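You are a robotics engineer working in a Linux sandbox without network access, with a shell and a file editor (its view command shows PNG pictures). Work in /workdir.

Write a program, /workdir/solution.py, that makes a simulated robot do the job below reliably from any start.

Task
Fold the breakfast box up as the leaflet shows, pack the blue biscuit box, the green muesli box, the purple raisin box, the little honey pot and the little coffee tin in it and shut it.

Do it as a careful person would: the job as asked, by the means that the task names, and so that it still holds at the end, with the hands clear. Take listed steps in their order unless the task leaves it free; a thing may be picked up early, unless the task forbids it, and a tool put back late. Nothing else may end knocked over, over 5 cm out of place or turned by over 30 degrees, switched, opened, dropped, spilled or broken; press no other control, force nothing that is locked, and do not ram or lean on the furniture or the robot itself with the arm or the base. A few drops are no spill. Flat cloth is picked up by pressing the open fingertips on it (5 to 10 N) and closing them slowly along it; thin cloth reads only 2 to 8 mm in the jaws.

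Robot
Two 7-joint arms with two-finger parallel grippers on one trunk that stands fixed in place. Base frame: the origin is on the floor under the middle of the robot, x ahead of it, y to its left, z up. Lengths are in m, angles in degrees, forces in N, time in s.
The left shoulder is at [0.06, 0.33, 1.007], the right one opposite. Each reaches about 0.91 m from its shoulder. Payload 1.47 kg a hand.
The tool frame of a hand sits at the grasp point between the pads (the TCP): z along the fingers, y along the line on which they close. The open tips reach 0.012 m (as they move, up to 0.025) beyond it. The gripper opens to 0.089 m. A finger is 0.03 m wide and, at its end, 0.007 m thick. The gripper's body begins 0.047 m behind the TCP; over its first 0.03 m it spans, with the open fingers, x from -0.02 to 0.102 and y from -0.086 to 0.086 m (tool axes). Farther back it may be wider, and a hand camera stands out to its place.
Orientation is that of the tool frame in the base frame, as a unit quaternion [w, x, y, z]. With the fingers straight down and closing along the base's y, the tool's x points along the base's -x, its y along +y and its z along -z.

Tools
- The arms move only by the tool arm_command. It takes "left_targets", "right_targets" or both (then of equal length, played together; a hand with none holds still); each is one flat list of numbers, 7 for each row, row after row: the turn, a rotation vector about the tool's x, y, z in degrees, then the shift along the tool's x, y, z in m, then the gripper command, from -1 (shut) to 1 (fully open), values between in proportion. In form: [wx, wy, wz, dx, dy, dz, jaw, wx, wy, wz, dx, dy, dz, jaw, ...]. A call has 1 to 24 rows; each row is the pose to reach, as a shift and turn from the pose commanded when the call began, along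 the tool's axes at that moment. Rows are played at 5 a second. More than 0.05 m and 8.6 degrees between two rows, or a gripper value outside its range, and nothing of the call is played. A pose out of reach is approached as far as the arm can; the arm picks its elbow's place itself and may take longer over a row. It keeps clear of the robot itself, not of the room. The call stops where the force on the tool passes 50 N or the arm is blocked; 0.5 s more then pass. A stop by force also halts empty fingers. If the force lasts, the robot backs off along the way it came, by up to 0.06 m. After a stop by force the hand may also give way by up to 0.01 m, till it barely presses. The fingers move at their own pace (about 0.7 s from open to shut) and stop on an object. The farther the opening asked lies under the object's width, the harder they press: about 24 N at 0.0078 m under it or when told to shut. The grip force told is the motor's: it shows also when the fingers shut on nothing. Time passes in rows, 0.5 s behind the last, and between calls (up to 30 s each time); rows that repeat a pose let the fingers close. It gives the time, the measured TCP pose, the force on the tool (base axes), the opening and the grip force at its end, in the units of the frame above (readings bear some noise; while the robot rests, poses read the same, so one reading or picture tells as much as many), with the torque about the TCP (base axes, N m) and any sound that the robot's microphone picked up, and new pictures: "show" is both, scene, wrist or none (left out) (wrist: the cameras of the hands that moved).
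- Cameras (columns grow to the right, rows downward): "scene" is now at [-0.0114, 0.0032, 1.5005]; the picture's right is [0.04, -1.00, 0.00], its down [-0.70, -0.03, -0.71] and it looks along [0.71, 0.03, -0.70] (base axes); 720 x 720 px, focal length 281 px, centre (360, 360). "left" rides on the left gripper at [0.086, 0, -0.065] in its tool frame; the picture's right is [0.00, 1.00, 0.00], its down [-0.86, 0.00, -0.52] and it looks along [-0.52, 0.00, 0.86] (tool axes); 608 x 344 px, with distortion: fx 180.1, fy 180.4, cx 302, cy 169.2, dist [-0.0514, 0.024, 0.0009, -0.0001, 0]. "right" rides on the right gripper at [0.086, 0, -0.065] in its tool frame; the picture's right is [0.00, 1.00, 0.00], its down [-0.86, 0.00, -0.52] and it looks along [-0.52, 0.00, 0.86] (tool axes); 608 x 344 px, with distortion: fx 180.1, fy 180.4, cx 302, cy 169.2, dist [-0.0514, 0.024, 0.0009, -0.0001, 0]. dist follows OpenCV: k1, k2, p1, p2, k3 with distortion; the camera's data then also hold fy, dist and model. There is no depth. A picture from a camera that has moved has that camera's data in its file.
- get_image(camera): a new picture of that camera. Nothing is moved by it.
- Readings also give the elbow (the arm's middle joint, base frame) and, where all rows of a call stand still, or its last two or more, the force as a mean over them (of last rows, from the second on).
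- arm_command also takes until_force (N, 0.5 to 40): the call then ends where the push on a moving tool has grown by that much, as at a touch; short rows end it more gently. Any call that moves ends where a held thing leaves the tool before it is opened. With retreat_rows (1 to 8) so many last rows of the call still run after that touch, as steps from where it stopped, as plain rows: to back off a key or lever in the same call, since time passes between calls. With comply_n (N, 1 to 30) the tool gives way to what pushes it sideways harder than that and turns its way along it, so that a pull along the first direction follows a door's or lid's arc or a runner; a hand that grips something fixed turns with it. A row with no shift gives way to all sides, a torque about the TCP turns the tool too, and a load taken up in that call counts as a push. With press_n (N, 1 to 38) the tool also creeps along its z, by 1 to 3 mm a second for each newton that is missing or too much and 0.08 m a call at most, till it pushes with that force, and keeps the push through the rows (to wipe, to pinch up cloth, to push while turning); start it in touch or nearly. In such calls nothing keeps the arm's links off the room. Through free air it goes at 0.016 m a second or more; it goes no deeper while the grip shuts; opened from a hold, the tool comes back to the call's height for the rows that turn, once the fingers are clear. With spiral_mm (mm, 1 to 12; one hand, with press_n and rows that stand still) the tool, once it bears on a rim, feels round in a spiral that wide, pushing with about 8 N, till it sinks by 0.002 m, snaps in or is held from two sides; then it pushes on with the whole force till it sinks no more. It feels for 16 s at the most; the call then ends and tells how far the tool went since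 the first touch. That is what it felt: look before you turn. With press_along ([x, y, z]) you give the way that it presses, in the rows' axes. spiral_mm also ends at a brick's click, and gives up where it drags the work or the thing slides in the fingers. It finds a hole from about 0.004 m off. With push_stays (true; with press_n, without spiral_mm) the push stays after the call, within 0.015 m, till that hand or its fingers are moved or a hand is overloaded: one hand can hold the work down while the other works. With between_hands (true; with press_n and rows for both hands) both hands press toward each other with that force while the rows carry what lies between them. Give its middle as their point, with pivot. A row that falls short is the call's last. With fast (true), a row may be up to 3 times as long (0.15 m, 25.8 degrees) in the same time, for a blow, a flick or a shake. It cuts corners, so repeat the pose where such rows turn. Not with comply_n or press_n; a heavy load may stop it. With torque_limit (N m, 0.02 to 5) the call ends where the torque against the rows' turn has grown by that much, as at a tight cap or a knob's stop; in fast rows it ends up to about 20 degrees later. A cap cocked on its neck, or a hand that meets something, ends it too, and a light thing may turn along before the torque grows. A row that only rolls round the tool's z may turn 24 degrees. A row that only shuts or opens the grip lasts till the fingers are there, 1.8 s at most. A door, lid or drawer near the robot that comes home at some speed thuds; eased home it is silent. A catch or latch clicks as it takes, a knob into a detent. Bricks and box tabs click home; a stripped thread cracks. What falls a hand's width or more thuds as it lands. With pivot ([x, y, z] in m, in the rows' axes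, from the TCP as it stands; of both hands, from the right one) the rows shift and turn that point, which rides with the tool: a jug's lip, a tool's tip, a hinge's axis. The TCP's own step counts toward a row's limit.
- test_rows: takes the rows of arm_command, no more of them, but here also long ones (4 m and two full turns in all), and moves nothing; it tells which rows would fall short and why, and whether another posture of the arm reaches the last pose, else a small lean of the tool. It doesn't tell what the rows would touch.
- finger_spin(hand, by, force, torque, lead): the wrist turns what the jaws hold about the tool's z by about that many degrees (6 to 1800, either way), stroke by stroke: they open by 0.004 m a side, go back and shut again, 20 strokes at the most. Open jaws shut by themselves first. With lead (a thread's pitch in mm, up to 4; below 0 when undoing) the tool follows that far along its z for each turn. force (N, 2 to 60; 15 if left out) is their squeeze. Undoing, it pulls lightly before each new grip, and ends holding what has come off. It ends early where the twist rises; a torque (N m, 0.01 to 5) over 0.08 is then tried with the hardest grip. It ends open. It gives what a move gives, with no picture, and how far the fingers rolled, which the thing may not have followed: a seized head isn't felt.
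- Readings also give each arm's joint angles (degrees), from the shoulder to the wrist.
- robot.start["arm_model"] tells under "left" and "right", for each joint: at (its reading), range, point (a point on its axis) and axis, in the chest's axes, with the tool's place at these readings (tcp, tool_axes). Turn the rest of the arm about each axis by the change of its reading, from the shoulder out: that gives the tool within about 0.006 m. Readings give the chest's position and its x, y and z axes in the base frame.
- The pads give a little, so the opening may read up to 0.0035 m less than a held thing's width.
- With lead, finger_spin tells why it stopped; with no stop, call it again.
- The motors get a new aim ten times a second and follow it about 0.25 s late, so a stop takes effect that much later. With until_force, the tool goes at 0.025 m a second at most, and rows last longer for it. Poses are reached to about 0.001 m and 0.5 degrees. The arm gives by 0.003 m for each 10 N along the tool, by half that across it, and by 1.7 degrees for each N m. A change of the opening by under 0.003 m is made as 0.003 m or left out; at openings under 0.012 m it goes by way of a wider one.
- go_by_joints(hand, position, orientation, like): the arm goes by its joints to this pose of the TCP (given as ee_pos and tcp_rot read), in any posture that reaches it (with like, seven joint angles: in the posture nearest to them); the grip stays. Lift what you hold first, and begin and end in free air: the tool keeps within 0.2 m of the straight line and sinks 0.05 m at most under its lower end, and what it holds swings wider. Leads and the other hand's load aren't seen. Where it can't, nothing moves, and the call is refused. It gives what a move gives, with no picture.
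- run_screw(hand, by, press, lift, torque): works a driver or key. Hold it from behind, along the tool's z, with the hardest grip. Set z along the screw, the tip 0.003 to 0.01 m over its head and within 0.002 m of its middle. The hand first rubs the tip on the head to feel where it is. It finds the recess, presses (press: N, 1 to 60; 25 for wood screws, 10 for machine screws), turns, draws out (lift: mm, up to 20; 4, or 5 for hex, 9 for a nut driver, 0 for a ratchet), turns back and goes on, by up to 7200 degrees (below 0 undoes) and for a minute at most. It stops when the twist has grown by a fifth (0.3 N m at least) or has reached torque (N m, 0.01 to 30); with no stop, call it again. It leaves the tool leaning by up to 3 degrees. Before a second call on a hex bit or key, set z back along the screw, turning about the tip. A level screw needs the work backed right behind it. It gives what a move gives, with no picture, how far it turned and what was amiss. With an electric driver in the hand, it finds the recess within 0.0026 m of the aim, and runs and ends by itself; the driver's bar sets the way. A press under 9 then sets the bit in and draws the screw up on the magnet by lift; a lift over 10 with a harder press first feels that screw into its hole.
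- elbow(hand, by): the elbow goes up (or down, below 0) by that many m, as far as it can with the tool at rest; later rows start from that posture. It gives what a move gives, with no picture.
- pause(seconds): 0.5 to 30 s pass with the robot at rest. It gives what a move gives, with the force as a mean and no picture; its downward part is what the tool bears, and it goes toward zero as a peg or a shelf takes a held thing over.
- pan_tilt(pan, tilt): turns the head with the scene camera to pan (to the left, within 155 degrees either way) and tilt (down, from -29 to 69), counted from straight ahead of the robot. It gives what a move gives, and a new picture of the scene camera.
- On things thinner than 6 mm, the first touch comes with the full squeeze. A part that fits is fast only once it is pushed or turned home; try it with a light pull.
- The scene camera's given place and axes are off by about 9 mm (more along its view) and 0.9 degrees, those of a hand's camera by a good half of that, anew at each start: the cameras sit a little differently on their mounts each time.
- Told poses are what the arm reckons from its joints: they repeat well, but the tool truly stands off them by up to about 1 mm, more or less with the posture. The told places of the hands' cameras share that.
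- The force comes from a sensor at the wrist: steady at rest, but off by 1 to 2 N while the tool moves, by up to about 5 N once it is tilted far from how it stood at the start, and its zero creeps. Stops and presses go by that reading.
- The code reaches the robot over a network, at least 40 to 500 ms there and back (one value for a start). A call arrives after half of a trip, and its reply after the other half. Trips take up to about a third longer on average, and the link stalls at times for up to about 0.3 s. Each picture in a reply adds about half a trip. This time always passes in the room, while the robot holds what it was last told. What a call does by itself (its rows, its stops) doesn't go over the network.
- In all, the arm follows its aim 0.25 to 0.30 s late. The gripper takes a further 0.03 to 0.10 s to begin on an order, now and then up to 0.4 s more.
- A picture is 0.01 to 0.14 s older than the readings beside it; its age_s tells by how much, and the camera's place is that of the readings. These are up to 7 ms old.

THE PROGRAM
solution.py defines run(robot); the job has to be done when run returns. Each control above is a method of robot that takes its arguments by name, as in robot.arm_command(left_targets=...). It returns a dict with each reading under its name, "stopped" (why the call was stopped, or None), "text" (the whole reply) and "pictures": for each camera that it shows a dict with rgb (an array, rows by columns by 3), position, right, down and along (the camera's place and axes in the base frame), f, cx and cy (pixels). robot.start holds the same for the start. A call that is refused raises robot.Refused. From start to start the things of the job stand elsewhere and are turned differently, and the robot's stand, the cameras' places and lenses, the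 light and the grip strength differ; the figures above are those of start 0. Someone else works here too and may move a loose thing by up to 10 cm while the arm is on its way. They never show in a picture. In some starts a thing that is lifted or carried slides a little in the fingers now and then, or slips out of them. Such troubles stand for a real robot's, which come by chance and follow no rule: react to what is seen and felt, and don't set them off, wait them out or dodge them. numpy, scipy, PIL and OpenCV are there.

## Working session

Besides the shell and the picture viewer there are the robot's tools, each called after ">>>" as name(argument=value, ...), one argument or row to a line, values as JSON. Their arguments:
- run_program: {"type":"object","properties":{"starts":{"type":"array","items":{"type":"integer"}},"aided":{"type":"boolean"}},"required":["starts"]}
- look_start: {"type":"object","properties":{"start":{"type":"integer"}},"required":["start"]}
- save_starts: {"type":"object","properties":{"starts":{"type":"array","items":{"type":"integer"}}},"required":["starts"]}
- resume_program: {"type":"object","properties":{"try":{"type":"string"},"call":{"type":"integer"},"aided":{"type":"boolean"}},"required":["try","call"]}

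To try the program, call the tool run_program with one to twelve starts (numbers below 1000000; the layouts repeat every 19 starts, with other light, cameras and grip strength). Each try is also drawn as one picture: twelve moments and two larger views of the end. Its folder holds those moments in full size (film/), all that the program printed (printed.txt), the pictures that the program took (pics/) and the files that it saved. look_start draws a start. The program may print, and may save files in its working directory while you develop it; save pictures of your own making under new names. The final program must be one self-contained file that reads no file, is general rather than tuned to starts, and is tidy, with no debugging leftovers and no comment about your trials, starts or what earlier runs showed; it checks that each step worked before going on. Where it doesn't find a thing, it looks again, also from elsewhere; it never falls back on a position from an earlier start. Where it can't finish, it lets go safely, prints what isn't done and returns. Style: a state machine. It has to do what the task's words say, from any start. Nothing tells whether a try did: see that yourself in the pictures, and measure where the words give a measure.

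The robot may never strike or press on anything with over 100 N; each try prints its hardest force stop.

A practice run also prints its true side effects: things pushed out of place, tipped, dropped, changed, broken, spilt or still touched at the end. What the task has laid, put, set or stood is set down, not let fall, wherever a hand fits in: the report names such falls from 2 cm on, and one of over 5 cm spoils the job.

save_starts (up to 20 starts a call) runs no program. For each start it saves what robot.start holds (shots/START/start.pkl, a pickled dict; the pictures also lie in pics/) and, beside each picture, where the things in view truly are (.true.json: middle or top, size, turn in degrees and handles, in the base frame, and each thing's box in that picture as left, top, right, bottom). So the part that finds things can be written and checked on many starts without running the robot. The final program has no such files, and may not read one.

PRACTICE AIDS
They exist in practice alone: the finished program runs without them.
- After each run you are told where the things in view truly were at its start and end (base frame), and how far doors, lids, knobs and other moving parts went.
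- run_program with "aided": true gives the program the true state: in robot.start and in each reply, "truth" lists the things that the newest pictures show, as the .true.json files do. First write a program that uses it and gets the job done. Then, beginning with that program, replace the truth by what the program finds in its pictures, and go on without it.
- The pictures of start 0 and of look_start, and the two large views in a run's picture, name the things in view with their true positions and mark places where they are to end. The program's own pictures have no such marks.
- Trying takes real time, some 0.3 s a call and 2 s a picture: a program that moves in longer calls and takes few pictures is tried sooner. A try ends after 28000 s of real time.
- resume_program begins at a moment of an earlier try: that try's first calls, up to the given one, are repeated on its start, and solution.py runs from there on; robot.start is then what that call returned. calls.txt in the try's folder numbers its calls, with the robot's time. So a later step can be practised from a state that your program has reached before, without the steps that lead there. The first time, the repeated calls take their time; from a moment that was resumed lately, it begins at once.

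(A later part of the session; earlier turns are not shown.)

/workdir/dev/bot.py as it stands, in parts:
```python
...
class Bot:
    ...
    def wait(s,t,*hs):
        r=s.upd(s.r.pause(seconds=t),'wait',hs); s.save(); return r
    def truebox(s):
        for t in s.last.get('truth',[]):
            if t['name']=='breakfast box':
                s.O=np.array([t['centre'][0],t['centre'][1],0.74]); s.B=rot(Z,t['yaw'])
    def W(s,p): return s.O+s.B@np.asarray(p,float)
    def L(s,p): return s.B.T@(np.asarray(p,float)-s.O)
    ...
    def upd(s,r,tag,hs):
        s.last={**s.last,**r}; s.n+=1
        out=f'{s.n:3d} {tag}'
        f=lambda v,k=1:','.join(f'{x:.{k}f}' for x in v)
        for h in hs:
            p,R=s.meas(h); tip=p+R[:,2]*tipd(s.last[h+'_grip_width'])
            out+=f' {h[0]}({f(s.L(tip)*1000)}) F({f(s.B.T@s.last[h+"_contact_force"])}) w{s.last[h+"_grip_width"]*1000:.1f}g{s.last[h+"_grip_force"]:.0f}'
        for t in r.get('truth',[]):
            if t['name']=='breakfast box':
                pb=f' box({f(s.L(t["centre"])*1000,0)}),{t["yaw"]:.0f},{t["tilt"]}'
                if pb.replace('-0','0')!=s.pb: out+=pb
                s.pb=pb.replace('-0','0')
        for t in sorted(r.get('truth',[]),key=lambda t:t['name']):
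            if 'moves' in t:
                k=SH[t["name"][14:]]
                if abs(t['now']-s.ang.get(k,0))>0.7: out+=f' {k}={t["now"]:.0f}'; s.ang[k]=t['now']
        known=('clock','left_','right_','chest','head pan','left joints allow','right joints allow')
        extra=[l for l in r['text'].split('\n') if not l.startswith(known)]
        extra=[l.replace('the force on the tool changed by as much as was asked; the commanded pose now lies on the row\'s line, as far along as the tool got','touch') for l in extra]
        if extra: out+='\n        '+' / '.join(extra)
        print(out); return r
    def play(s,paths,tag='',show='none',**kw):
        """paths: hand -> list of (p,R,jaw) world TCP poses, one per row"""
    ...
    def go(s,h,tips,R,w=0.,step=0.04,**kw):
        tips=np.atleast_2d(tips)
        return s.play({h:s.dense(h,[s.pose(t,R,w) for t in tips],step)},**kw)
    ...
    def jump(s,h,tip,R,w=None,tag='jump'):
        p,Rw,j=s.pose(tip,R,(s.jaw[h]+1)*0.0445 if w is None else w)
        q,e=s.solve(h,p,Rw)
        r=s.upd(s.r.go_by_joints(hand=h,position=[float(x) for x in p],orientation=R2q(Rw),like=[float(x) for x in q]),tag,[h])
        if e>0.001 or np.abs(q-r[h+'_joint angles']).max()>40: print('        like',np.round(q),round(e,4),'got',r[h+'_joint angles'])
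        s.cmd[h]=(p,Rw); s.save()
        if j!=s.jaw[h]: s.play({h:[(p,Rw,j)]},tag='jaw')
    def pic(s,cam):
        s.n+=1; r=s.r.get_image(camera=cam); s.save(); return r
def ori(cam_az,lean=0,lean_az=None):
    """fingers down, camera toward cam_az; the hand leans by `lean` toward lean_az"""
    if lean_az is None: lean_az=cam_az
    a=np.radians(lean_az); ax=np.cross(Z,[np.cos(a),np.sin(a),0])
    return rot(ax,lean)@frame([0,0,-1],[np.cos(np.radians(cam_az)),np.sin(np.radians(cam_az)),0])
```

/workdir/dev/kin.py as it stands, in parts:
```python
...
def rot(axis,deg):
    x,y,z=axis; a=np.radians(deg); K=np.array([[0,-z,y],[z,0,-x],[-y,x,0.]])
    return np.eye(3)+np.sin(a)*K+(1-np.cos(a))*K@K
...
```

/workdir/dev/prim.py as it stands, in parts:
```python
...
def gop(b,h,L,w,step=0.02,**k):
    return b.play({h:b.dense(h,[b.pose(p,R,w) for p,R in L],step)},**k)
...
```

```bash
cd /workdir; python3 - <<'E'
s=open('dev/bot.py').read()
s=s.replace("""        known=('clock'""","""        T={t['name'][14:]:t for t in r.get('truth',[])}
        if 'lid' in T and 'back wall' not in T and T['lid']['pivot'][2]>0.745:
            v=s.L(T['lid']['pivot']); out+=f' lidhinge({v[1]*1000:.0f},{v[2]*1000:.0f})'
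        known=('clock'""")
open('dev/bot.py','w').write(s)
E
cat >> dev/prim.py <<'E'
def tilt(b,h,c,a0,a1,base):
    p,R=base; c=b.W(c); P=[]
    for a in np.linspace(a0,a1,6)[1:]:
        Q=rot(b.B[:,0],a); P.append((c+Q@(p-c),Q@R,-1))
    b.play({h:P},tag='tilt')
def pol(c,r,a,e=0,x=0):
    a=np.radians(a); return np.array([x,c[0]+r*np.cos(a)+e*np.sin(a),c[1]+r*np.sin(a)-e*np.cos(a)])
E
cat > solution.py <<'E'
import sys; sys.path.insert(0,'/workdir/dev'); sys.dont_write_bytecode=True
from prim import *
def run(robot):
    b=Bot(robot,('022_start9',170)); b.truebox()
    base=b.cmd['right']
    R=ori(0,55,90)
    b.jump('left',[0,0.29,0.09],R,0)
    tilt(b,'right',[0,-0.068,0],0,9,base)
    b.go('left',[[0,0.27,0.02],[0,0.222,0.02]],R)
    tilt(b,'right',[0,-0.068,0],9,0,base)
    H=(0.0666,0.0013)
    for a0,a1 in ((12,30),(30,50),(50,70),(70,90)):
        b.go('left',[pol(H,np.interp(a,[60,90],[0.152,0.11]),a,0.007) for a in np.linspace(a0,a1,5)],R,step=0.015,tag=f'bw{a1}')
    b.wait(3)
    H=(0.0666,0.0513)
    def lid(a0,a1,s=0.07):
        gop(b,'left',[(pol(H,s,a,np.interp(a,[90,180],[0.007,0.0013])),ori(0,np.interp(a,[90,180],[55,0]),90)) for a in np.linspace(a0,a1,4)],0,0.01,tag=f'lid{a1}')
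    lid(90,105); lid(105,120)
    b.go('right',[[0,-0.063,0.008]]*3+[[0,-0.063,0.062],[0,-0.10,0.062]],ori(0),w=0.02)
    b.go('right',[[0,-0.10,0.03],[0,-0.076,0.02]],ori(0,45,-90),w=0.0)
    for a in (135,145,152,158,164,170,176,180,184): lid(a-3,a)
    b.pic('scene')
    b.wait(8)
    b.go('left',[0,0.0,0.16],ori(0),step=0.01,tag='up')
    b.wait(5)
    b.pic('scene')
E
```

```text
(no output)
```

>>> resume_program(
  try="022_start9",
  call=170,
  aided=true,
)

```text
start 9: the program ran to its end; ended at 473 s after 28 calls; force stops 0; side effects: brekkie lid is still touched; picture: runs/023_start9/film.png
truly, at the start (base frame, m): breakfast box middle [0.5, -0.082, 0.741], turned -84.0 degrees; blue biscuit box middle [0.702, 0.236, 0.75], turned 6.0 degrees; breakfast box inside top [0.501, -0.081, 0.743], turned -84.0 degrees; green muesli box middle [0.622, -0.304, 0.75], turned -153.0 degrees; purple raisin box middle [0.582, 0.238, 0.749], turned 155.0 degrees; little honey pot middle [0.535, -0.399, 0.75], turned 70.0 degrees; little coffee tin middle [0.778, 0.092, 0.75], turned -45.0 degrees; breakfast box right front ear middle [0.42, -0.217, 0.741], turned to -0.0 degrees (shut 90.0, open 0.0); breakfast box right side middle [0.512, -0.208, 0.741], turned to 0.0 degrees (shut 90.0, open 0.0); breakfast box front wall middle [0.408, -0.091, 0.741], turned to -0.0 degrees (shut 90.0, open 0.0); breakfast box wall top middle [0.38, -0.094, 0.741], turned to -0.0 degrees (shut 90.0, open 0.0); breakfast box left back ear middle [0.578, 0.053, 0.741], turned to 0.0 degrees (shut 90.0, open 0.0); breakfast box inner wall middle [0.352, -0.096, 0.741], turned to -0.0 degrees (shut 90.0, open 0.0); breakfast box left lid wing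 middle [0.669, 0.051, 0.741], turned to 0.0 degrees (shut 90.0, open 0.0); breakfast box left side middle [0.487, 0.044, 0.741], turned to 0.0 degrees (shut 90.0, open 0.0); breakfast box right back ear middle [0.603, -0.198, 0.741], turned to 0.0 degrees (shut 90.0, open 0.0)
truly, at the end (base frame, m): breakfast box middle [0.514, -0.369, 0.767], turned 3.0 degrees; blue biscuit box middle [0.702, 0.236, 0.75], turned 6.0 degrees; breakfast box inside top [0.514, -0.367, 0.768], turned 3.0 degrees; green muesli box middle [0.635, -0.432, 0.75], turned -167.0 degrees; purple raisin box middle [0.582, 0.238, 0.749], turned 155.0 degrees; little honey pot middle [0.536, -0.44, 0.75], turned 72.0 degrees; little coffee tin middle [0.778, 0.092, 0.75], turned -45.0 degrees; breakfast box lid middle [0.506, -0.197, 0.76], turned to 26.7 degrees (shut 90.0, open 0.0); breakfast box back wall middle [0.51, -0.28, 0.745], turned to 5.8 degrees (shut 90.0, open 0.0); breakfast box right lid wing middle [0.604, -0.194, 0.779], turned to 84.8 degrees (shut 90.0, open 0.0); breakfast box lid flap middle [0.503, -0.147, 0.797], turned to 96.8 degrees (shut 90.0, open 0.0); breakfast box right back ear middle [0.585, -0.291, 0.773], turned to 76.0 degrees (shut 90.0, open 0.0); breakfast box left back ear middle [0.437, -0.301, 0.774], turned to 81.2 degrees (shut 90.0, open 0.0); breakfast box left lid wing middle [0.411, -0.204, 0.778], turned to 96.6 degrees (shut 90.0, open 0.0); breakfast box right side middle [0.616, -0.357, 0.791], turned to 89.2 degrees (shut 90.0, open 0.0); breakfast box left side middle [0.412, -0.367, 0.791], turned to 89.3 degrees (shut 90.0, open 0.0)
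truly, parts that move: breakfast box right front ear turns from 90 (shut) to 0 (open) degrees: -0 at the start, -0 to -0 on the way, -0 at the end; breakfast box right side turns from 90 (shut) to 0 (open) degrees: 0 at the start, 0 to 89.4 on the way, 89.2 at the end; breakfast box front wall turns from 90 (shut) to 0 (open) degrees: -0 at the start, -0 to 90.5 on the way, 90.5 at the end; breakfast box wall top turns from 90 (shut) to 0 (open) degrees: -0 at the start, -0 to 92.1 on the way, 89.3 at the end; breakfast box left back ear turns from 90 (shut) to 0 (open) degrees: 0 at the start, 0 to 81.7 on the way, 81.2 at the end; breakfast box inner wall turns from 90 (shut) to 0 (open) degrees: -0 at the start, -0 to 89.9 on the way, 89.9 at the end; breakfast box left lid wing turns from 90 (shut) to 0 (open) degrees: 0 at the start, 0 to 162.3 on the way, 96.6 at the end; breakfast box left side turns from 90 (shut) to 0 (open) degrees: 0 at the start, 0 to 89.6 on the way, 89.3 at the end
```

```bash
cd /workdir; cat log.txt
```

```text
171 jump l(0.6,289.7,90.2) F(-0.7,0.9,-1.1) w29.5g0 box(0,1,2),1,0
172 jaw l(0.3,290.3,90.5) F(-0.6,1.0,-1.0) w0.0g23
173 tilt r(1.5,-63.3,7.7) F(0.7,0.2,3.1) w9.3g28 box(1,-0,12),1,9 lidhinge(115,28)
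174  l(1.0,222.1,20.0) F(-0.4,1.1,-1.1) w0.0g23 box(0,0,12),1,9 lidhinge(115,29)
175 tilt r(1.5,-63.5,7.5) F(0.7,-0.4,4.5) w9.3g28 box(1,-0,3),1,1 LID=7 lidhinge(116,12)
176 bw30 l(-0.0,201.3,71.2) F(-0.3,1.3,-2.7) w0.0g23 box(1,-0,4),1,2 LID=16 lidhinge(114,24)
177 bw50 l(0.2,169.9,113.2) F(0.0,2.0,-2.1) w0.0g22 box(1,1,4),1,2 LID=40 lidhinge(113,25)
178 bw70 l(0.7,120.4,128.5) F(-0.9,2.6,-0.4) w0.0g23 box(1,-0,2),1,1 LID=67 lidhinge(113,21)
179 bw90 l(4.1,79.6,116.7) F(-2.2,12.0,9.6) w0.0g22 box(3,-5,1),0,0 LID=89 lidhinge(109,17)
180 wait lidhinge(108,18)
181 lid105 l(6.3,66.9,124.0) F(-2.0,20.2,7.7) w0.0g22 box(4,-10,5),-1,3 LID=87 lidhinge(102,28)
182 lid120 l(11.3,56.7,125.0) F(-5.7,34.5,19.2) w0.0g22 box(7,-19,4),-2,3 LID=86 rW=86 lidhinge(93,29)
183  r(-0.2,-100.1,60.8) F(0.1,0.2,-0.2) w19.5g0 box(5,-155,1),11,0 BW=8 IW=90 LID=47 rW=85 WT=89
184  r(-0.4,-76.1,19.4) F(0.9,0.6,0.0) w0.0g23
185 lid135 l(1.0,20.0,104.6) F(-0.2,0.7,0.1) w0.0g22 box(5,-176,3),10,2 BW=6 LID=46
186 lid145 l(0.1,11.3,94.5) F(-0.4,0.3,0.1) w0.0g23 box(6,-193,8),11,5 LID=46
187 lid152 l(0.5,6.7,87.1) F(-0.5,0.7,0.3) w0.0g23 box(5,-206,8),11,6 LID=42
188 lid158 l(1.5,3.8,81.2) F(0.1,3.0,2.1) w0.0g23 box(3,-213,8),9,6 LID=38 FL=101
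189 lid164 l(2.5,2.4,74.3) F(0.6,3.8,2.5) w0.0g22 box(-1,-218,8),8,6 LID=34 FL=112
190 lid170 l(1.1,-0.5,65.7) F(1.2,3.7,2.3) w0.0g23 box(-6,-223,9),6,6 lS=89 LID=28 FL=118
191 lid176 l(0.5,-3.2,58.0) F(0.0,1.3,1.0) w0.0g23 box(-13,-229,19),4,11 LID=28 FL=116
192 lid180 l(0.5,-3.3,52.9) F(-0.4,0.6,1.0) w0.0g23 box(-15,-234,25),3,14 FL=108 rbE=79
193 lid184 l(-0.1,-3.1,48.0) F(0.1,0.2,0.7) w0.0g22 box(-15,-238,27),3,15 LID=27 FL=106 rbE=76
195 wait
196 up l(0.7,0.6,160.3) F(-0.2,0.0,0.1) w0.0g22 FL=97
197 wait
```

```bash
cd /workdir; python3 - <<'E'
s=open('solution.py').read()
s=s.replace("""    R=ori(0,55,90)
""","""    for sx in (1,-1):
        R=ori(90-90*sx,12,90)
        def f(a,r=0.040,e=0.0185):
            a=np.radians(a); return [sx*(0.1015-r*np.sin(a)+e*np.cos(a)),(0.0631+r*np.cos(a)+e*np.sin(a)),0.02]
        p=np.array(f(70))
        b.jump('left',p+Z*0.08,R,0)
        b.go('left',[p]+[f(a) for a in np.linspace(70,160,10)],R,step=0.02,tag='ear')
        b.wait(5)
        b.go('left',[f(a) for a in np.linspace(160,75,6)]+[p+Z*0.08],R,tag='release')
    R=ori(0,55,90)
""")
s=s.replace("    lid(90,105); lid(105,120)\n","    lid(90,105); lid(105,120); return\n")
open('solution.py','w').write(s)
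E
```

```text
(no output)
```

>>> resume_program(
  try="022_start9",
  call=170,
  aided=true,
)

```text
start 9: the program ran to its end; ended at 467 s after 20 calls; force stops 0; side effects: brekkie front is still touched; brekkie inner is still touched; brekkie lid is still touched; brekkie flap is still touched; picture: runs/024_start9/film.png
truly, at the start (base frame, m): breakfast box middle [0.5, -0.082, 0.741], turned -84.0 degrees; blue biscuit box middle [0.702, 0.236, 0.75], turned 6.0 degrees; breakfast box inside top [0.501, -0.081, 0.743], turned -84.0 degrees; green muesli box middle [0.622, -0.304, 0.75], turned -153.0 degrees; purple raisin box middle [0.582, 0.238, 0.749], turned 155.0 degrees; little honey pot middle [0.535, -0.399, 0.75], turned 70.0 degrees; little coffee tin middle [0.778, 0.092, 0.75], turned -45.0 degrees; breakfast box right front ear middle [0.42, -0.217, 0.741], turned to -0.0 degrees (shut 90.0, open 0.0); breakfast box right side middle [0.512, -0.208, 0.741], turned to 0.0 degrees (shut 90.0, open 0.0); breakfast box front wall middle [0.408, -0.091, 0.741], turned to -0.0 degrees (shut 90.0, open 0.0); breakfast box wall top middle [0.38, -0.094, 0.741], turned to -0.0 degrees (shut 90.0, open 0.0); breakfast box left back ear middle [0.578, 0.053, 0.741], turned to 0.0 degrees (shut 90.0, open 0.0); breakfast box inner wall middle [0.352, -0.096, 0.741], turned to -0.0 degrees (shut 90.0, open 0.0); breakfast box left lid wing middle [0.669, 0.051, 0.741], turned to 0.0 degrees (shut 90.0, open 0.0); breakfast box left side middle [0.487, 0.044, 0.741], turned to 0.0 degrees (shut 90.0, open 0.0); breakfast box right back ear middle [0.603, -0.198, 0.741], turned to 0.0 degrees (shut 90.0, open 0.0)
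truly, at the end (base frame, m): breakfast box middle [0.527, -0.134, 0.742], turned 0.0 degrees; breakfast box inside top [0.527, -0.132, 0.744], turned 0.0 degrees; green muesli box middle [0.622, -0.304, 0.75], turned -153.0 degrees; purple raisin box middle [0.582, 0.238, 0.749], turned 155.0 degrees; little honey pot middle [0.535, -0.399, 0.75], turned 70.0 degrees; little coffee tin middle [0.778, 0.092, 0.75], turned -45.0 degrees; breakfast box inner wall middle [0.528, -0.194, 0.767], turned to 88.6 degrees (shut 90.0, open 0.0); breakfast box front wall middle [0.528, -0.201, 0.767], turned to 89.5 degrees (shut 90.0, open 0.0); breakfast box wall top middle [0.528, -0.198, 0.791], turned to 92.0 degrees (shut 90.0, open 0.0); breakfast box lid middle [0.527, -0.091, 0.85], turned to 20.7 degrees (shut 90.0, open 0.0); breakfast box lid flap middle [0.527, -0.132, 0.898], turned to 94.8 degrees (shut 90.0, open 0.0); breakfast box right front ear middle [0.6, -0.197, 0.767], turned to 89.6 degrees (shut 90.0, open 0.0); breakfast box left lid wing middle [0.432, -0.11, 0.846], turned to 96.7 degrees (shut 90.0, open 0.0); breakfast box right lid wing middle [0.625, -0.109, 0.846], turned to 86.5 degrees (shut 90.0, open 0.0); breakfast box back wall middle [0.527, -0.068, 0.768], turned to 90.6 degrees (shut 90.0, open 0.0); breakfast box right side middle [0.629, -0.134, 0.767], turned to 89.5 degrees (shut 90.0, open 0.0)
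truly, parts that move: breakfast box right front ear turns from 90 (shut) to 0 (open) degrees: -0 at the start, -0 to 89.9 on the way, 89.6 at the end; breakfast box right side turns from 90 (shut) to 0 (open) degrees: 0 at the start, 0 to 89.5 on the way, 89.5 at the end; breakfast box front wall turns from 90 (shut) to 0 (open) degrees: -0 at the start, -0 to 90.4 on the way, 89.5 at the end; breakfast box wall top turns from 90 (shut) to 0 (open) degrees: -0 at the start, -0 to 92.1 on the way, 92 at the end; breakfast box left back ear turns from 90 (shut) to 0 (open) degrees: 0 at the start, 0 to 157.9 on the way, 93 at the end; breakfast box inner wall turns from 90 (shut) to 0 (open) degrees: -0 at the start, -0 to 88.6 on the way, 88.6 at the end; breakfast box left lid wing turns from 90 (shut) to 0 (open) degrees: 0 at the start, 0 to 96.8 on the way, 96.7 at the end; breakfast box left side turns from 90 (shut) to 0 (open) degrees: 0 at the start, 0 to 89.5 on the way, 89.5 at the end
```

```bash
cd /workdir; cat log.txt
```

```text
171 jump l(70.9,94.2,100.3) F(-0.1,0.2,-0.2) w29.5g0 box(1,1,2),1,0
172 jaw l(70.5,94.3,100.7) F(-0.2,0.2,-0.2) w0.0g22 box(0,1,2),1,0
173 ear l(70.9,31.3,19.8) F(-0.5,0.5,0.3) w0.0g23 box(1,-0,2),1,0 rbE=159
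174 wait
175 release l(69.8,95.0,99.1) F(-0.2,0.1,-0.2) w0.0g23 rbE=93
176 jump l(-70.1,94.4,100.5) F(-0.1,0.3,0.0) w0.0g23 box(0,1,2),1,0
177 ear l(-70.4,31.5,20.2) F(0.3,0.6,-0.4) w0.0g23 box(0,0,2),1,0 lbE=158
178 wait box(0,1,2),1,0
179 release l(-69.6,94.6,99.6) F(-0.3,0.2,0.0) w0.0g23 lbE=93
180 jump l(0.3,290.4,89.6) F(-0.5,1.0,-0.8) w0.0g23
181 tilt r(1.5,-63.7,7.5) F(0.6,-0.1,3.0) w9.3g28 box(1,-0,11),1,9 lidhinge(115,28)
182  l(0.2,222.5,19.5) F(-0.3,1.2,-0.9) w0.0g23 lidhinge(115,29)
183 tilt r(1.2,-63.7,7.2) F(0.3,-0.1,3.0) w9.3g28 box(0,0,2),1,1 LID=6 lidhinge(116,12)
184 bw30 l(-0.0,201.9,71.2) F(-0.2,1.8,-2.0) w0.0g23 box(1,-0,3),1,2 LID=11 lidhinge(112,26)
185 bw50 l(0.2,169.4,113.1) F(-0.4,1.6,-2.0) w0.0g23 lidhinge(103,40)
186 bw70 l(0.3,120.8,128.8) F(-0.7,2.0,-0.6) w0.0g23 box(1,-0,3),1,1 LID=9 lidhinge(89,49)
187 bw90 l(-0.1,73.3,111.1) F(-0.6,2.3,-0.4) w0.0g23 box(1,-0,2),1,0 BW=84 LID=8
188 wait box(1,-0,2),1,1 LID=7
189 lid105 l(0.3,54.8,120.8) F(-0.8,2.8,-0.1) w0.0g23 box(1,-0,3),1,1 BW=91 LID=10
190 lid120 l(2.3,40.2,116.5) F(-2.7,8.4,3.2) w0.0g23 box(2,-3,2),0,0 LID=21 FL=95
```

```bash
cd /workdir; cat > solution.py <<'E'
import sys; sys.path.insert(0,'/workdir/dev'); sys.dont_write_bytecode=True
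from prim import *
def run(robot):
    b=Bot(robot,('024_start9',188))
    R=ori(0,55,90)
    H=(0.0666,0.0013)
    def bw(a0,a1): b.go('left',[pol(H,np.interp(a,[60,90],[0.152,0.11]),a,0.007) for a in np.linspace(a0,a1,5)],R,step=0.015,tag=f'bw{a1}')
    bw(90,38)
    b.go('right',[[0,-0.063,0.008]]*3+[[0,-0.063,0.075]],ori(0),w=0.02); b.truebox()
    Rh=ori(0,45,-90)
    b.go('right',[[0,-0.075,0.075],[0,-0.068,0.0525]],Rh,w=0.008)
    b.go('right',[[0,-0.065,0.049],[0,-0.065,0.040]],Rh,w=0.008,step=0.003,tag='hold')
    bw(38,70); bw(70,90)
    H=(0.0666,0.0513)
    def lid(a0,a1,s=0.07):
        gop(b,'left',[(pol(H,s,a,np.interp(a,[90,180],[0.007,0.0013])),ori(0,np.interp(a,[90,180],[55,10]),90)) for a in np.linspace(a0,a1,4)],0,0.01,tag=f'lid{a1}')
    A=(90,105,120,135,145,152,158,164,170,176,180,186,192)
    for a0,a1 in zip(A,A[1:]): lid(a0,a1)
    b.pic('scene')
    b.wait(8,'left','right')
    b.go('left',[0,0.0,0.16],ori(0),step=0.01,tag='up')
    b.wait(5)
    b.pic('scene')
E
```

```text
(no output)
```

>>> resume_program(
  try="024_start9",
  call=188,
  aided=true,
)

```text
start 9: the program ran to its end; ended at 517 s after 23 calls; force stops 3, the hardest at 57 N; side effects: brekkie roll is still touched; picture: runs/025_start9/film.png
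truly, at the start (base frame, m): breakfast box middle [0.5, -0.082, 0.741], turned -84.0 degrees; blue biscuit box middle [0.702, 0.236, 0.75], turned 6.0 degrees; breakfast box inside top [0.501, -0.081, 0.743], turned -84.0 degrees; green muesli box middle [0.622, -0.304, 0.75], turned -153.0 degrees; purple raisin box middle [0.582, 0.238, 0.749], turned 155.0 degrees; little honey pot middle [0.535, -0.399, 0.75], turned 70.0 degrees; little coffee tin middle [0.778, 0.092, 0.75], turned -45.0 degrees; breakfast box right front ear middle [0.42, -0.217, 0.741], turned to -0.0 degrees (shut 90.0, open 0.0); breakfast box right side middle [0.512, -0.208, 0.741], turned to 0.0 degrees (shut 90.0, open 0.0); breakfast box front wall middle [0.408, -0.091, 0.741], turned to -0.0 degrees (shut 90.0, open 0.0); breakfast box wall top middle [0.38, -0.094, 0.741], turned to -0.0 degrees (shut 90.0, open 0.0); breakfast box left back ear middle [0.578, 0.053, 0.741], turned to 0.0 degrees (shut 90.0, open 0.0); breakfast box inner wall middle [0.352, -0.096, 0.741], turned to -0.0 degrees (shut 90.0, open 0.0); breakfast box left lid wing middle [0.669, 0.051, 0.741], turned to 0.0 degrees (shut 90.0, open 0.0); breakfast box left side middle [0.487, 0.044, 0.741], turned to 0.0 degrees (shut 90.0, open 0.0); breakfast box right back ear middle [0.603, -0.198, 0.741], turned to 0.0 degrees (shut 90.0, open 0.0)
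truly, at the end (base frame, m): breakfast box middle [0.536, -0.139, 0.741], turned -1.0 degrees; blue biscuit box middle [0.702, 0.236, 0.75], turned 6.0 degrees; breakfast box inside top [0.536, -0.138, 0.743], turned -1.0 degrees; green muesli box middle [0.622, -0.304, 0.75], turned -153.0 degrees; purple raisin box middle [0.582, 0.238, 0.749], turned 155.0 degrees; little honey pot middle [0.535, -0.399, 0.75], turned 70.0 degrees; little coffee tin middle [0.778, 0.092, 0.75], turned -45.0 degrees; breakfast box wall top middle [0.536, -0.203, 0.791], turned to 92.2 degrees (shut 90.0, open 0.0); breakfast box front wall middle [0.536, -0.206, 0.767], turned to 89.5 degrees (shut 90.0, open 0.0); breakfast box inner wall middle [0.536, -0.199, 0.767], turned to 87.0 degrees (shut 90.0, open 0.0); breakfast box lid flap middle [0.537, -0.042, 0.901], turned to 95.9 degrees (shut 90.0, open 0.0); breakfast box lid middle [0.537, -0.03, 0.84], turned to 33.7 degrees (shut 90.0, open 0.0); breakfast box right side middle [0.638, -0.14, 0.767], turned to 89.4 degrees (shut 90.0, open 0.0); breakfast box left side middle [0.434, -0.138, 0.767], turned to 89.4 degrees (shut 90.0, open 0.0); breakfast box left lid wing middle [0.442, -0.047, 0.845], turned to 96.6 degrees (shut 90.0, open 0.0); breakfast box right lid wing middle [0.635, -0.049, 0.845], turned to 86.6 degrees (shut 90.0, open 0.0)
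truly, parts that move: breakfast box right front ear turns from 90 (shut) to 0 (open) degrees: -0 at the start, -0 to 90 on the way, 89.6 at the end; breakfast box right side turns from 90 (shut) to 0 (open) degrees: 0 at the start, 0 to 89.5 on the way, 89.4 at the end; breakfast box front wall turns from 90 (shut) to 0 (open) degrees: -0 at the start, -0 to 90.5 on the way, 89.5 at the end; breakfast box wall top turns from 90 (shut) to 0 (open) degrees: -0 at the start, -0 to 92.2 on the way, 92.2 at the end; breakfast box left back ear turns from 90 (shut) to 0 (open) degrees: 0 at the start, 0 to 157.9 on the way, 94.1 at the end; breakfast box inner wall turns from 90 (shut) to 0 (open) degrees: -0 at the start, -0 to 88.6 on the way, 87 at the end; breakfast box left lid wing turns from 90 (shut) to 0 (open) degrees: 0 at the start, 0 to 96.8 on the way, 96.6 at the end; breakfast box left side turns from 90 (shut) to 0 (open) degrees: 0 at the start, 0 to 89.5 on the way, 89.4 at the end
```

```bash
cd /workdir; cat log.txt
```

```text
189 bw38 l(0.4,190.9,90.2) F(-0.5,0.8,-0.9) w0.0g23 box(1,-0,2),1,0 LID=1 lidhinge(105,34)
190  r(0.5,-62.9,74.4) F(0.1,-0.2,-0.4) w20.5g0 box(0,0,1),1,0 WT=91 lidhinge(105,34)
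191  r(0.9,-67.8,52.8) F(1.3,0.7,0.4) w8.7g0 lidhinge(105,34)
192 hold r(1.4,-64.5,47.9) F(-4.0,-1.0,17.0) w10.5g5 box(1,-0,1),1,0 lidhinge(105,34)
193 bw70 l(-0.0,120.0,128.7) F(-0.9,1.6,-1.1) w0.0g23 BW=68 LID=4
194 bw90 l(-0.8,73.4,111.6) F(-1.1,2.1,-0.7) w0.0g22 box(1,-0,2),1,0 BW=86 LID=5
195 lid105 l(0.2,54.8,120.9) F(-1.3,2.8,-0.1) w0.0g23 box(2,-0,2),1,0 BW=91 LID=11
196 lid120 l(0.6,36.6,115.3) F(-0.9,3.0,0.3) w0.0g23 box(2,-0,2),1,1 LID=26
197 lid135 l(0.7,20.4,104.3) F(0.3,2.8,0.4) w0.0g22 box(2,-0,2),1,0 LID=42
198 lid145 l(0.4,11.7,95.4) F(-0.1,2.6,1.1) w0.0g23 LID=52 rW=87
199 lid152 l(0.3,6.2,87.6) F(-1.3,1.5,1.6) w0.0g23 box(2,-0,1),1,0 LID=60
200 lid158 l(0.6,4.7,84.1) F(-3.8,5.6,7.6) w0.0g22 LID=62
201 lid164 l(2.1,3.5,84.1) F(-7.8,12.1,17.6) w0.0g23 box(3,-0,1),1,0 lbE=94 FL=95
202 lid170 l(3.8,1.8,83.9) F(-9.8,15.7,26.3) w0.0g22 box(4,-2,1),0,0 lbE=100
203 lid176 l(4.5,0.5,83.9) F(-12.7,20.0,36.9) w0.0g22 box(5,-3,1),0,0 IW=87 lbE=109 FL=96 WT=92
204 lid180 l(6.0,0.7,85.1) F(-0.9,1.5,3.1) w0.0g23 box(7,-4,1),0,0 lbE=102
        stops so far: 1, the hardest at 52 N / stopped in row 4 (left hand): the force on the tool passed its limit at 52 N (the readings are from after the stop); the commanded pose is now the measured one
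205 lid186 l(8.6,-2.0,84.8) F(-2.5,4.0,7.8) w0.0g23 box(10,-6,1),0,0 lbE=97
        stops so far: 2, the hardest at 53 N / stopped in row 6 (left hand): the force on the tool passed its limit at 53 N (the readings are from after the stop); the commanded pose is now the measured one
206 lid192 l(9.9,-3.6,84.6) F(-1.9,2.6,3.9) w0.0g22 box(11,-8,2),-1,0 lbE=94
        stops so far: 3, the hardest at 57 N / stopped in row 6 (left hand): the force on the tool passed its limit at 57 N (the readings are from after the stop); the commanded pose is now the measured one
208 wait l(10.5,-3.9,84.8) F(-1.8,2.8,4.7) w0.0g23 r(9.5,-73.9,48.9) F(1.3,-0.4,3.2) w8.7g0 box(11,-8,1),-1,0
        stops so far: 3, the hardest at 57 N
209 up l(-0.4,-1.1,158.2) F(-0.2,0.1,-0.1) w0.0g22 LID=34 lidhinge(92,39)
        stops so far: 3, the hardest at 57 N
210 wait lidhinge(92,39)
        stops so far: 3, the hardest at 57 N
```

```bash
cd /workdir; ls runs/025*/pics runs/025*/film; python3 - <<'E'
import cv2,glob,numpy as np
f=sorted(glob.glob('/workdir/runs/025*/pics/*scene.png'))[-2:]
cv2.imwrite('/workdir/v/a.png',np.hstack([cv2.resize(cv2.imread(x)[220:460,300:540],None,fx=3.5,fy=3.5,interpolation=cv2.INTER_CUBIC) for x in f]))
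E
```

```text
runs/025_start9/film:
00_406s.png
01_431s.png
02_431s.png
03_455s.png
04_455s.png
05_480s.png
06_480s.png
07_499s.png
08_499s.png
09_517s.png
10_517s.png
11_517s.png

runs/025_start9/pics:
262_scene.json
262_scene.png
266_scene.json
266_scene.png
```

View /workdir/v/a.png

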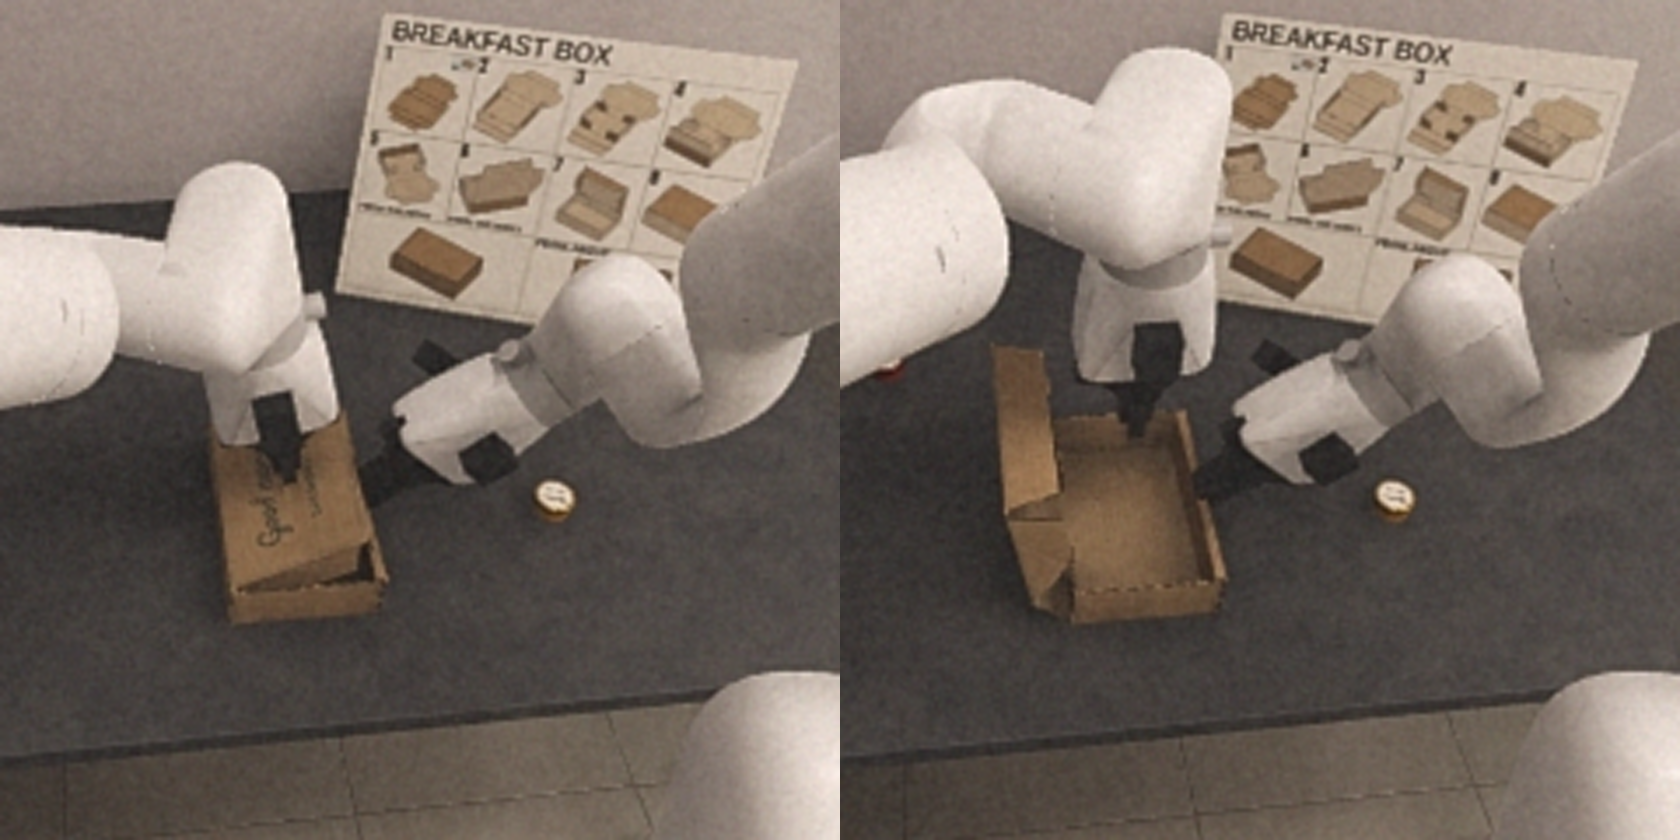

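```bash
cd /workdir; cat > solution.py <<'E'
import sys; sys.path.insert(0,'/workdir/dev'); sys.dont_write_bytecode=True
from prim import *
def run(robot):
    b=Bot(robot,('025_start9',198))
    H=(0.0666,0.0513)
    def lid(a0,a1,s=0.07):
        r=gop(b,'left',[(pol(H,s,a,np.interp(a,[90,180],[0.007,0.0013])),ori(0,np.interp(a,[90,180],[55,10]),90)) for a in np.linspace(a0,a1,4)],0,0.01,tag=f'lid{a1}')
        return np.linalg.norm(r['left_contact_force'])
    Rh=ori(0,45,-90)
    b.go('right',[[0,-0.072,0.056],[0,-0.085,0.07]],Rh,w=0.008,step=0.005,tag='off')
    b.go('right',[[0,-0.085,0.07]]*2,Rh,w=0.0,step=0.005,tag='off')
    lid(145,152); lid(152,156)
    b.go('right',[[0,-0.07,0.064],[0,-0.057,0.064]],Rh,w=0.0,step=0.005,tag='guide')
    lid(156,160); lid(160,166)
    b.go('right',[[0,-0.07,0.064],[0,-0.10,0.08]],Rh,w=0.0,step=0.005,tag='away')
    A=(166,170,174,178,182,186,190)
    for a0,a1 in zip(A,A[1:]):
        if lid(a0,a1)>20: break
    b.pic('scene')
    b.wait(8,'left','right')
    for z in (0.055,0.06,0.07,0.1,0.16): b.go('left',[0,0.0,z],ori(0,10,90),step=0.005,tag='up')
    b.wait(10)
    b.pic('scene')
E
```

```text
(no output)
```

>>> resume_program(
  try="025_start9",
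  call=198,
  aided=true,
)

```text
start 9: the program ran to its end; ended at 542 s after 23 calls; force stops 0; side effects: none; picture: runs/026_start9/film.png
truly, at the start (base frame, m): breakfast box middle [0.5, -0.082, 0.741], turned -84.0 degrees; blue biscuit box middle [0.702, 0.236, 0.75], turned 6.0 degrees; breakfast box inside top [0.501, -0.081, 0.743], turned -84.0 degrees; green muesli box middle [0.622, -0.304, 0.75], turned -153.0 degrees; purple raisin box middle [0.582, 0.238, 0.749], turned 155.0 degrees; little honey pot middle [0.535, -0.399, 0.75], turned 70.0 degrees; little coffee tin middle [0.778, 0.092, 0.75], turned -45.0 degrees; breakfast box right front ear middle [0.42, -0.217, 0.741], turned to -0.0 degrees (shut 90.0, open 0.0); breakfast box right side middle [0.512, -0.208, 0.741], turned to 0.0 degrees (shut 90.0, open 0.0); breakfast box front wall middle [0.408, -0.091, 0.741], turned to -0.0 degrees (shut 90.0, open 0.0); breakfast box wall top middle [0.38, -0.094, 0.741], turned to -0.0 degrees (shut 90.0, open 0.0); breakfast box left back ear middle [0.578, 0.053, 0.741], turned to 0.0 degrees (shut 90.0, open 0.0); breakfast box inner wall middle [0.352, -0.096, 0.741], turned to -0.0 degrees (shut 90.0, open 0.0); breakfast box left lid wing middle [0.669, 0.051, 0.741], turned to 0.0 degrees (shut 90.0, open 0.0); breakfast box left side middle [0.487, 0.044, 0.741], turned to 0.0 degrees (shut 90.0, open 0.0); breakfast box right back ear middle [0.603, -0.198, 0.741], turned to 0.0 degrees (shut 90.0, open 0.0)
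truly, at the end (base frame, m): breakfast box middle [0.526, -0.145, 0.741], turned 1.0 degrees; blue biscuit box middle [0.702, 0.236, 0.75], turned 6.0 degrees; breakfast box inside top [0.526, -0.143, 0.743], turned 1.0 degrees; green muesli box middle [0.622, -0.304, 0.75], turned -153.0 degrees; purple raisin box middle [0.582, 0.238, 0.749], turned 155.0 degrees; little honey pot middle [0.535, -0.399, 0.75], turned 70.0 degrees; little coffee tin middle [0.778, 0.092, 0.75], turned -45.0 degrees; breakfast box lid flap middle [0.526, -0.104, 0.89], turned to 94.1 degrees (shut 90.0, open 0.0); breakfast box wall top middle [0.528, -0.208, 0.791], turned to 90.7 degrees (shut 90.0, open 0.0); breakfast box front wall middle [0.528, -0.212, 0.767], turned to 89.4 degrees (shut 90.0, open 0.0); breakfast box inner wall middle [0.527, -0.204, 0.767], turned to 88.5 degrees (shut 90.0, open 0.0); breakfast box lid middle [0.525, -0.066, 0.839], turned to 56.3 degrees (shut 90.0, open 0.0); breakfast box left lid wing middle [0.431, -0.086, 0.836], turned to 96.5 degrees (shut 90.0, open 0.0); breakfast box right lid wing middle [0.624, -0.083, 0.836], turned to 86.6 degrees (shut 90.0, open 0.0); breakfast box left side middle [0.425, -0.146, 0.767], turned to 89.7 degrees (shut 90.0, open 0.0); breakfast box right side middle [0.628, -0.143, 0.767], turned to 89.7 degrees (shut 90.0, open 0.0)
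truly, parts that move: breakfast box right front ear turns from 90 (shut) to 0 (open) degrees: -0 at the start, -0 to 90 on the way, 89.6 at the end; breakfast box right side turns from 90 (shut) to 0 (open) degrees: 0 at the start, 0 to 89.7 on the way, 89.7 at the end; breakfast box front wall turns from 90 (shut) to 0 (open) degrees: -0 at the start, -0 to 90.5 on the way, 89.4 at the end; breakfast box wall top turns from 90 (shut) to 0 (open) degrees: -0 at the start, -0 to 92 on the way, 90.7 at the end; breakfast box left back ear turns from 90 (shut) to 0 (open) degrees: 0 at the start, 0 to 92.9 on the way, 89.1 at the end; breakfast box inner wall turns from 90 (shut) to 0 (open) degrees: -0 at the start, -0 to 88.6 on the way, 88.5 at the end; breakfast box left lid wing turns from 90 (shut) to 0 (open) degrees: 0 at the start, 0 to 96.7 on the way, 96.5 at the end; breakfast box left side turns from 90 (shut) to 0 (open) degrees: 0 at the start, 0 to 89.7 on the way, 89.7 at the end
```

```bash
cd /workdir; cat log.txt; python3 - <<'E'
import cv2,glob,numpy as np
f=sorted(glob.glob('/workdir/runs/026*/pics/*scene.png'))[-2:]
cv2.imwrite('/workdir/v/a.png',np.hstack([cv2.resize(cv2.imread(x)[280:440,320:480],None,fx=4,fy=4,interpolation=cv2.INTER_CUBIC) for x in f]))
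E
```

```text
199 off r(0.7,-84.9,69.9) F(0.9,0.7,0.1) w8.7g0 box(1,-2,1),1,0
200 off r(0.5,-84.9,70.2) F(1.0,0.6,-0.1) w0.0g23
201 lid152 l(0.5,6.2,87.5) F(-0.8,0.7,1.8) w0.0g23 box(1,-5,1),1,0 LID=57
202 lid156 l(0.5,3.8,83.5) F(-0.9,0.6,2.0) w0.0g23 box(1,-7,1),1,0 LID=61
203 guide r(0.2,-56.6,63.6) F(0.5,-0.7,-0.4) w0.0g23 FL=113
204 lid160 l(0.5,2.2,79.8) F(-1.5,1.9,3.2) w0.0g22 LID=64 FL=115
205 lid166 l(1.2,-0.1,74.2) F(-1.4,3.3,6.1) w0.0g22 box(2,-8,1),1,0 LID=69 FL=123
206 away r(0.3,-99.8,80.5) F(1.1,0.6,0.1) w0.0g23 box(1,-8,1),1,0 LID=72 FL=99
207 lid170 l(0.6,-1.6,66.8) F(-0.3,0.2,2.4) w0.0g22 box(2,-8,1),1,0 LID=76
208 lid174 l(0.7,-2.9,61.2) F(-0.4,0.0,2.3) w0.0g23 LID=82 FL=97
209 lid178 l(0.4,-2.8,55.3) F(-0.1,-0.1,1.6) w0.0g23 LID=88
210 lid182 l(0.3,-3.9,51.8) F(-0.6,-0.1,2.5) w0.0g23 LID=91
211 lid186 l(0.6,-4.0,49.7) F(-2.2,0.6,6.1) w0.0g23 LID=93
212 lid190 l(1.4,-4.2,49.3) F(-4.3,2.9,12.8) w0.0g22 box(3,-8,1),1,0
214 wait l(2.0,-4.9,49.2) F(-2.9,1.7,12.2) w0.0g23 r(0.0,-99.6,80.4) F(1.2,0.5,0.1) w0.0g23 box(3,-9,1),1,0
215 up l(0.5,-0.1,55.4) F(-0.6,0.0,0.8) w0.0g23 box(2,-6,1),1,0 BW=87 lbE=89 LID=91 FL=94 rbE=90
216 up l(-0.2,-0.5,60.6) F(0.1,0.3,1.2) w0.0g23 box(1,-7,1),1,0 LID=86
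217 up l(-0.2,0.1,69.5) F(-0.3,0.7,0.2) w0.0g23 box(1,-8,1),1,0 BW=86 LID=79
218 up l(0.1,0.2,99.9) F(-0.6,0.4,0.6) w0.0g22 box(1,-12,1),1,0 BW=82 LID=61
219 up l(0.1,-0.2,159.4) F(-0.2,0.1,-0.3) w0.0g22 box(1,-14,1),1,0 BW=52 LID=56 rW=87
220 wait
```

View /workdir/v/a.png

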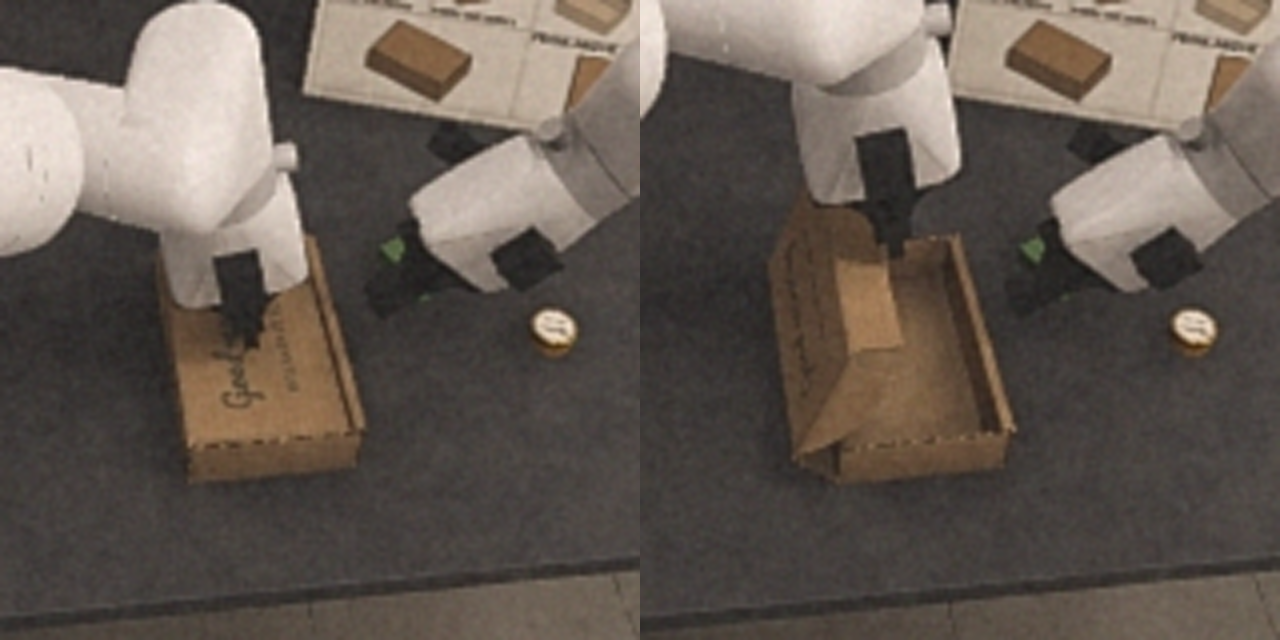

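```bash
cd /workdir; cat > solution.py <<'E'
import sys; sys.path.insert(0,'/workdir/dev'); sys.dont_write_bytecode=True
from prim import *
def run(robot):
    b=Bot(robot,('024_start9',179))
    sx=1
    R=ori(0,12,90)
    def f(a,r=0.040,e=0.0185):
        a=np.radians(a); return np.array([sx*(0.1015-r*np.sin(a)+e*np.cos(a)),(0.0631+r*np.cos(a)+e*np.sin(a)),0.02])
    def sweep(a0,a1,e,t):
        b.go('left',[f(a0,e=e)+Z*0.06]+[f(a,e=e) for a in np.linspace(a0,a1,8)],R,step=0.03,tag=f'to {a1}')
        if t: b.wait(t,'left')
        b.go('left',[f(a,e=e) for a in np.linspace(a1,a0,8)]+[f(a0,e=e)+Z*0.06],R,tag='release')
        b.wait(2)
    b.jump('left',f(115,e=-0.0185)+Z*0.08,R,0)
    sweep(115,60,-0.0185,0)
    sweep(115,30,-0.0185,0)
    sweep(100,0,-0.0185,8)
    sweep(-10,60,0.0185,0)
    sweep(10,90,0.0185,0)
    sweep(20,90,0.0185,20)
    sweep(20,90,0.0185,0)
    sweep(20,120,0.0185,8)
E
```

```text
(no output)
```

>>> resume_program(
  try="024_start9",
  call=179,
  aided=true,
)

```text
start 9: the program ran to its end; ended at 556 s after 28 calls; force stops 0; side effects: brekkie front is still touched; brekkie inner is still touched; picture: runs/027_start9/film.png
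truly, at the start (base frame, m): breakfast box middle [0.5, -0.082, 0.741], turned -84.0 degrees; blue biscuit box middle [0.702, 0.236, 0.75], turned 6.0 degrees; breakfast box inside top [0.501, -0.081, 0.743], turned -84.0 degrees; green muesli box middle [0.622, -0.304, 0.75], turned -153.0 degrees; purple raisin box middle [0.582, 0.238, 0.749], turned 155.0 degrees; little honey pot middle [0.535, -0.399, 0.75], turned 70.0 degrees; little coffee tin middle [0.778, 0.092, 0.75], turned -45.0 degrees; breakfast box right front ear middle [0.42, -0.217, 0.741], turned to -0.0 degrees (shut 90.0, open 0.0); breakfast box right side middle [0.512, -0.208, 0.741], turned to 0.0 degrees (shut 90.0, open 0.0); breakfast box front wall middle [0.408, -0.091, 0.741], turned to -0.0 degrees (shut 90.0, open 0.0); breakfast box wall top middle [0.38, -0.094, 0.741], turned to -0.0 degrees (shut 90.0, open 0.0); breakfast box left back ear middle [0.578, 0.053, 0.741], turned to 0.0 degrees (shut 90.0, open 0.0); breakfast box inner wall middle [0.352, -0.096, 0.741], turned to -0.0 degrees (shut 90.0, open 0.0); breakfast box left lid wing middle [0.669, 0.051, 0.741], turned to 0.0 degrees (shut 90.0, open 0.0); breakfast box left side middle [0.487, 0.044, 0.741], turned to 0.0 degrees (shut 90.0, open 0.0); breakfast box right back ear middle [0.603, -0.198, 0.741], turned to 0.0 degrees (shut 90.0, open 0.0)
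truly, at the end (base frame, m): breakfast box middle [0.525, -0.13, 0.742], turned 1.0 degrees; blue biscuit box middle [0.702, 0.236, 0.75], turned 6.0 degrees; breakfast box inside top [0.525, -0.129, 0.743], turned 1.0 degrees; green muesli box middle [0.622, -0.304, 0.75], turned -153.0 degrees; purple raisin box middle [0.582, 0.238, 0.749], turned 155.0 degrees; little honey pot middle [0.535, -0.399, 0.75], turned 70.0 degrees; little coffee tin middle [0.778, 0.092, 0.75], turned -45.0 degrees; breakfast box front wall middle [0.527, -0.197, 0.767], turned to 89.5 degrees (shut 90.0, open 0.0); breakfast box inner wall middle [0.526, -0.191, 0.767], turned to 88.6 degrees (shut 90.0, open 0.0); breakfast box wall top middle [0.527, -0.194, 0.792], turned to 92.0 degrees (shut 90.0, open 0.0); breakfast box right front ear middle [0.599, -0.193, 0.767], turned to 89.6 degrees (shut 90.0, open 0.0); breakfast box right back ear middle [0.604, -0.048, 0.767], turned to 49.3 degrees (shut 90.0, open 0.0); breakfast box right lid wing middle [0.62, 0.052, 0.76], turned to 86.4 degrees (shut 90.0, open 0.0); breakfast box right side middle [0.627, -0.129, 0.767], turned to 89.4 degrees (shut 90.0, open 0.0); breakfast box left side middle [0.424, -0.132, 0.767], turned to 89.4 degrees (shut 90.0, open 0.0); breakfast box left back ear middle [0.451, -0.07, 0.767], turned to 92.9 degrees (shut 90.0, open 0.0)
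truly, parts that move: breakfast box right front ear turns from 90 (shut) to 0 (open) degrees: -0 at the start, -0 to 89.6 on the way, 89.6 at the end; breakfast box right side turns from 90 (shut) to 0 (open) degrees: 0 at the start, 0 to 89.4 on the way, 89.4 at the end; breakfast box front wall turns from 90 (shut) to 0 (open) degrees: -0 at the start, -0 to 89.5 on the way, 89.5 at the end; breakfast box wall top turns from 90 (shut) to 0 (open) degrees: -0 at the start, -0 to 92.1 on the way, 92 at the end; breakfast box left back ear turns from 90 (shut) to 0 (open) degrees: 0 at the start, 0 to 157.9 on the way, 92.9 at the end; breakfast box inner wall turns from 90 (shut) to 0 (open) degrees: -0 at the start, -0 to 88.6 on the way, 88.6 at the end; breakfast box left lid wing turns from 90 (shut) to 0 (open) degrees: 0 at the start, 0 to 96.8 on the way, 96.7 at the end; breakfast box left side turns from 90 (shut) to 0 (open) degrees: 0 at the start, 0 to 89.5 on the way, 89.4 at the end
```

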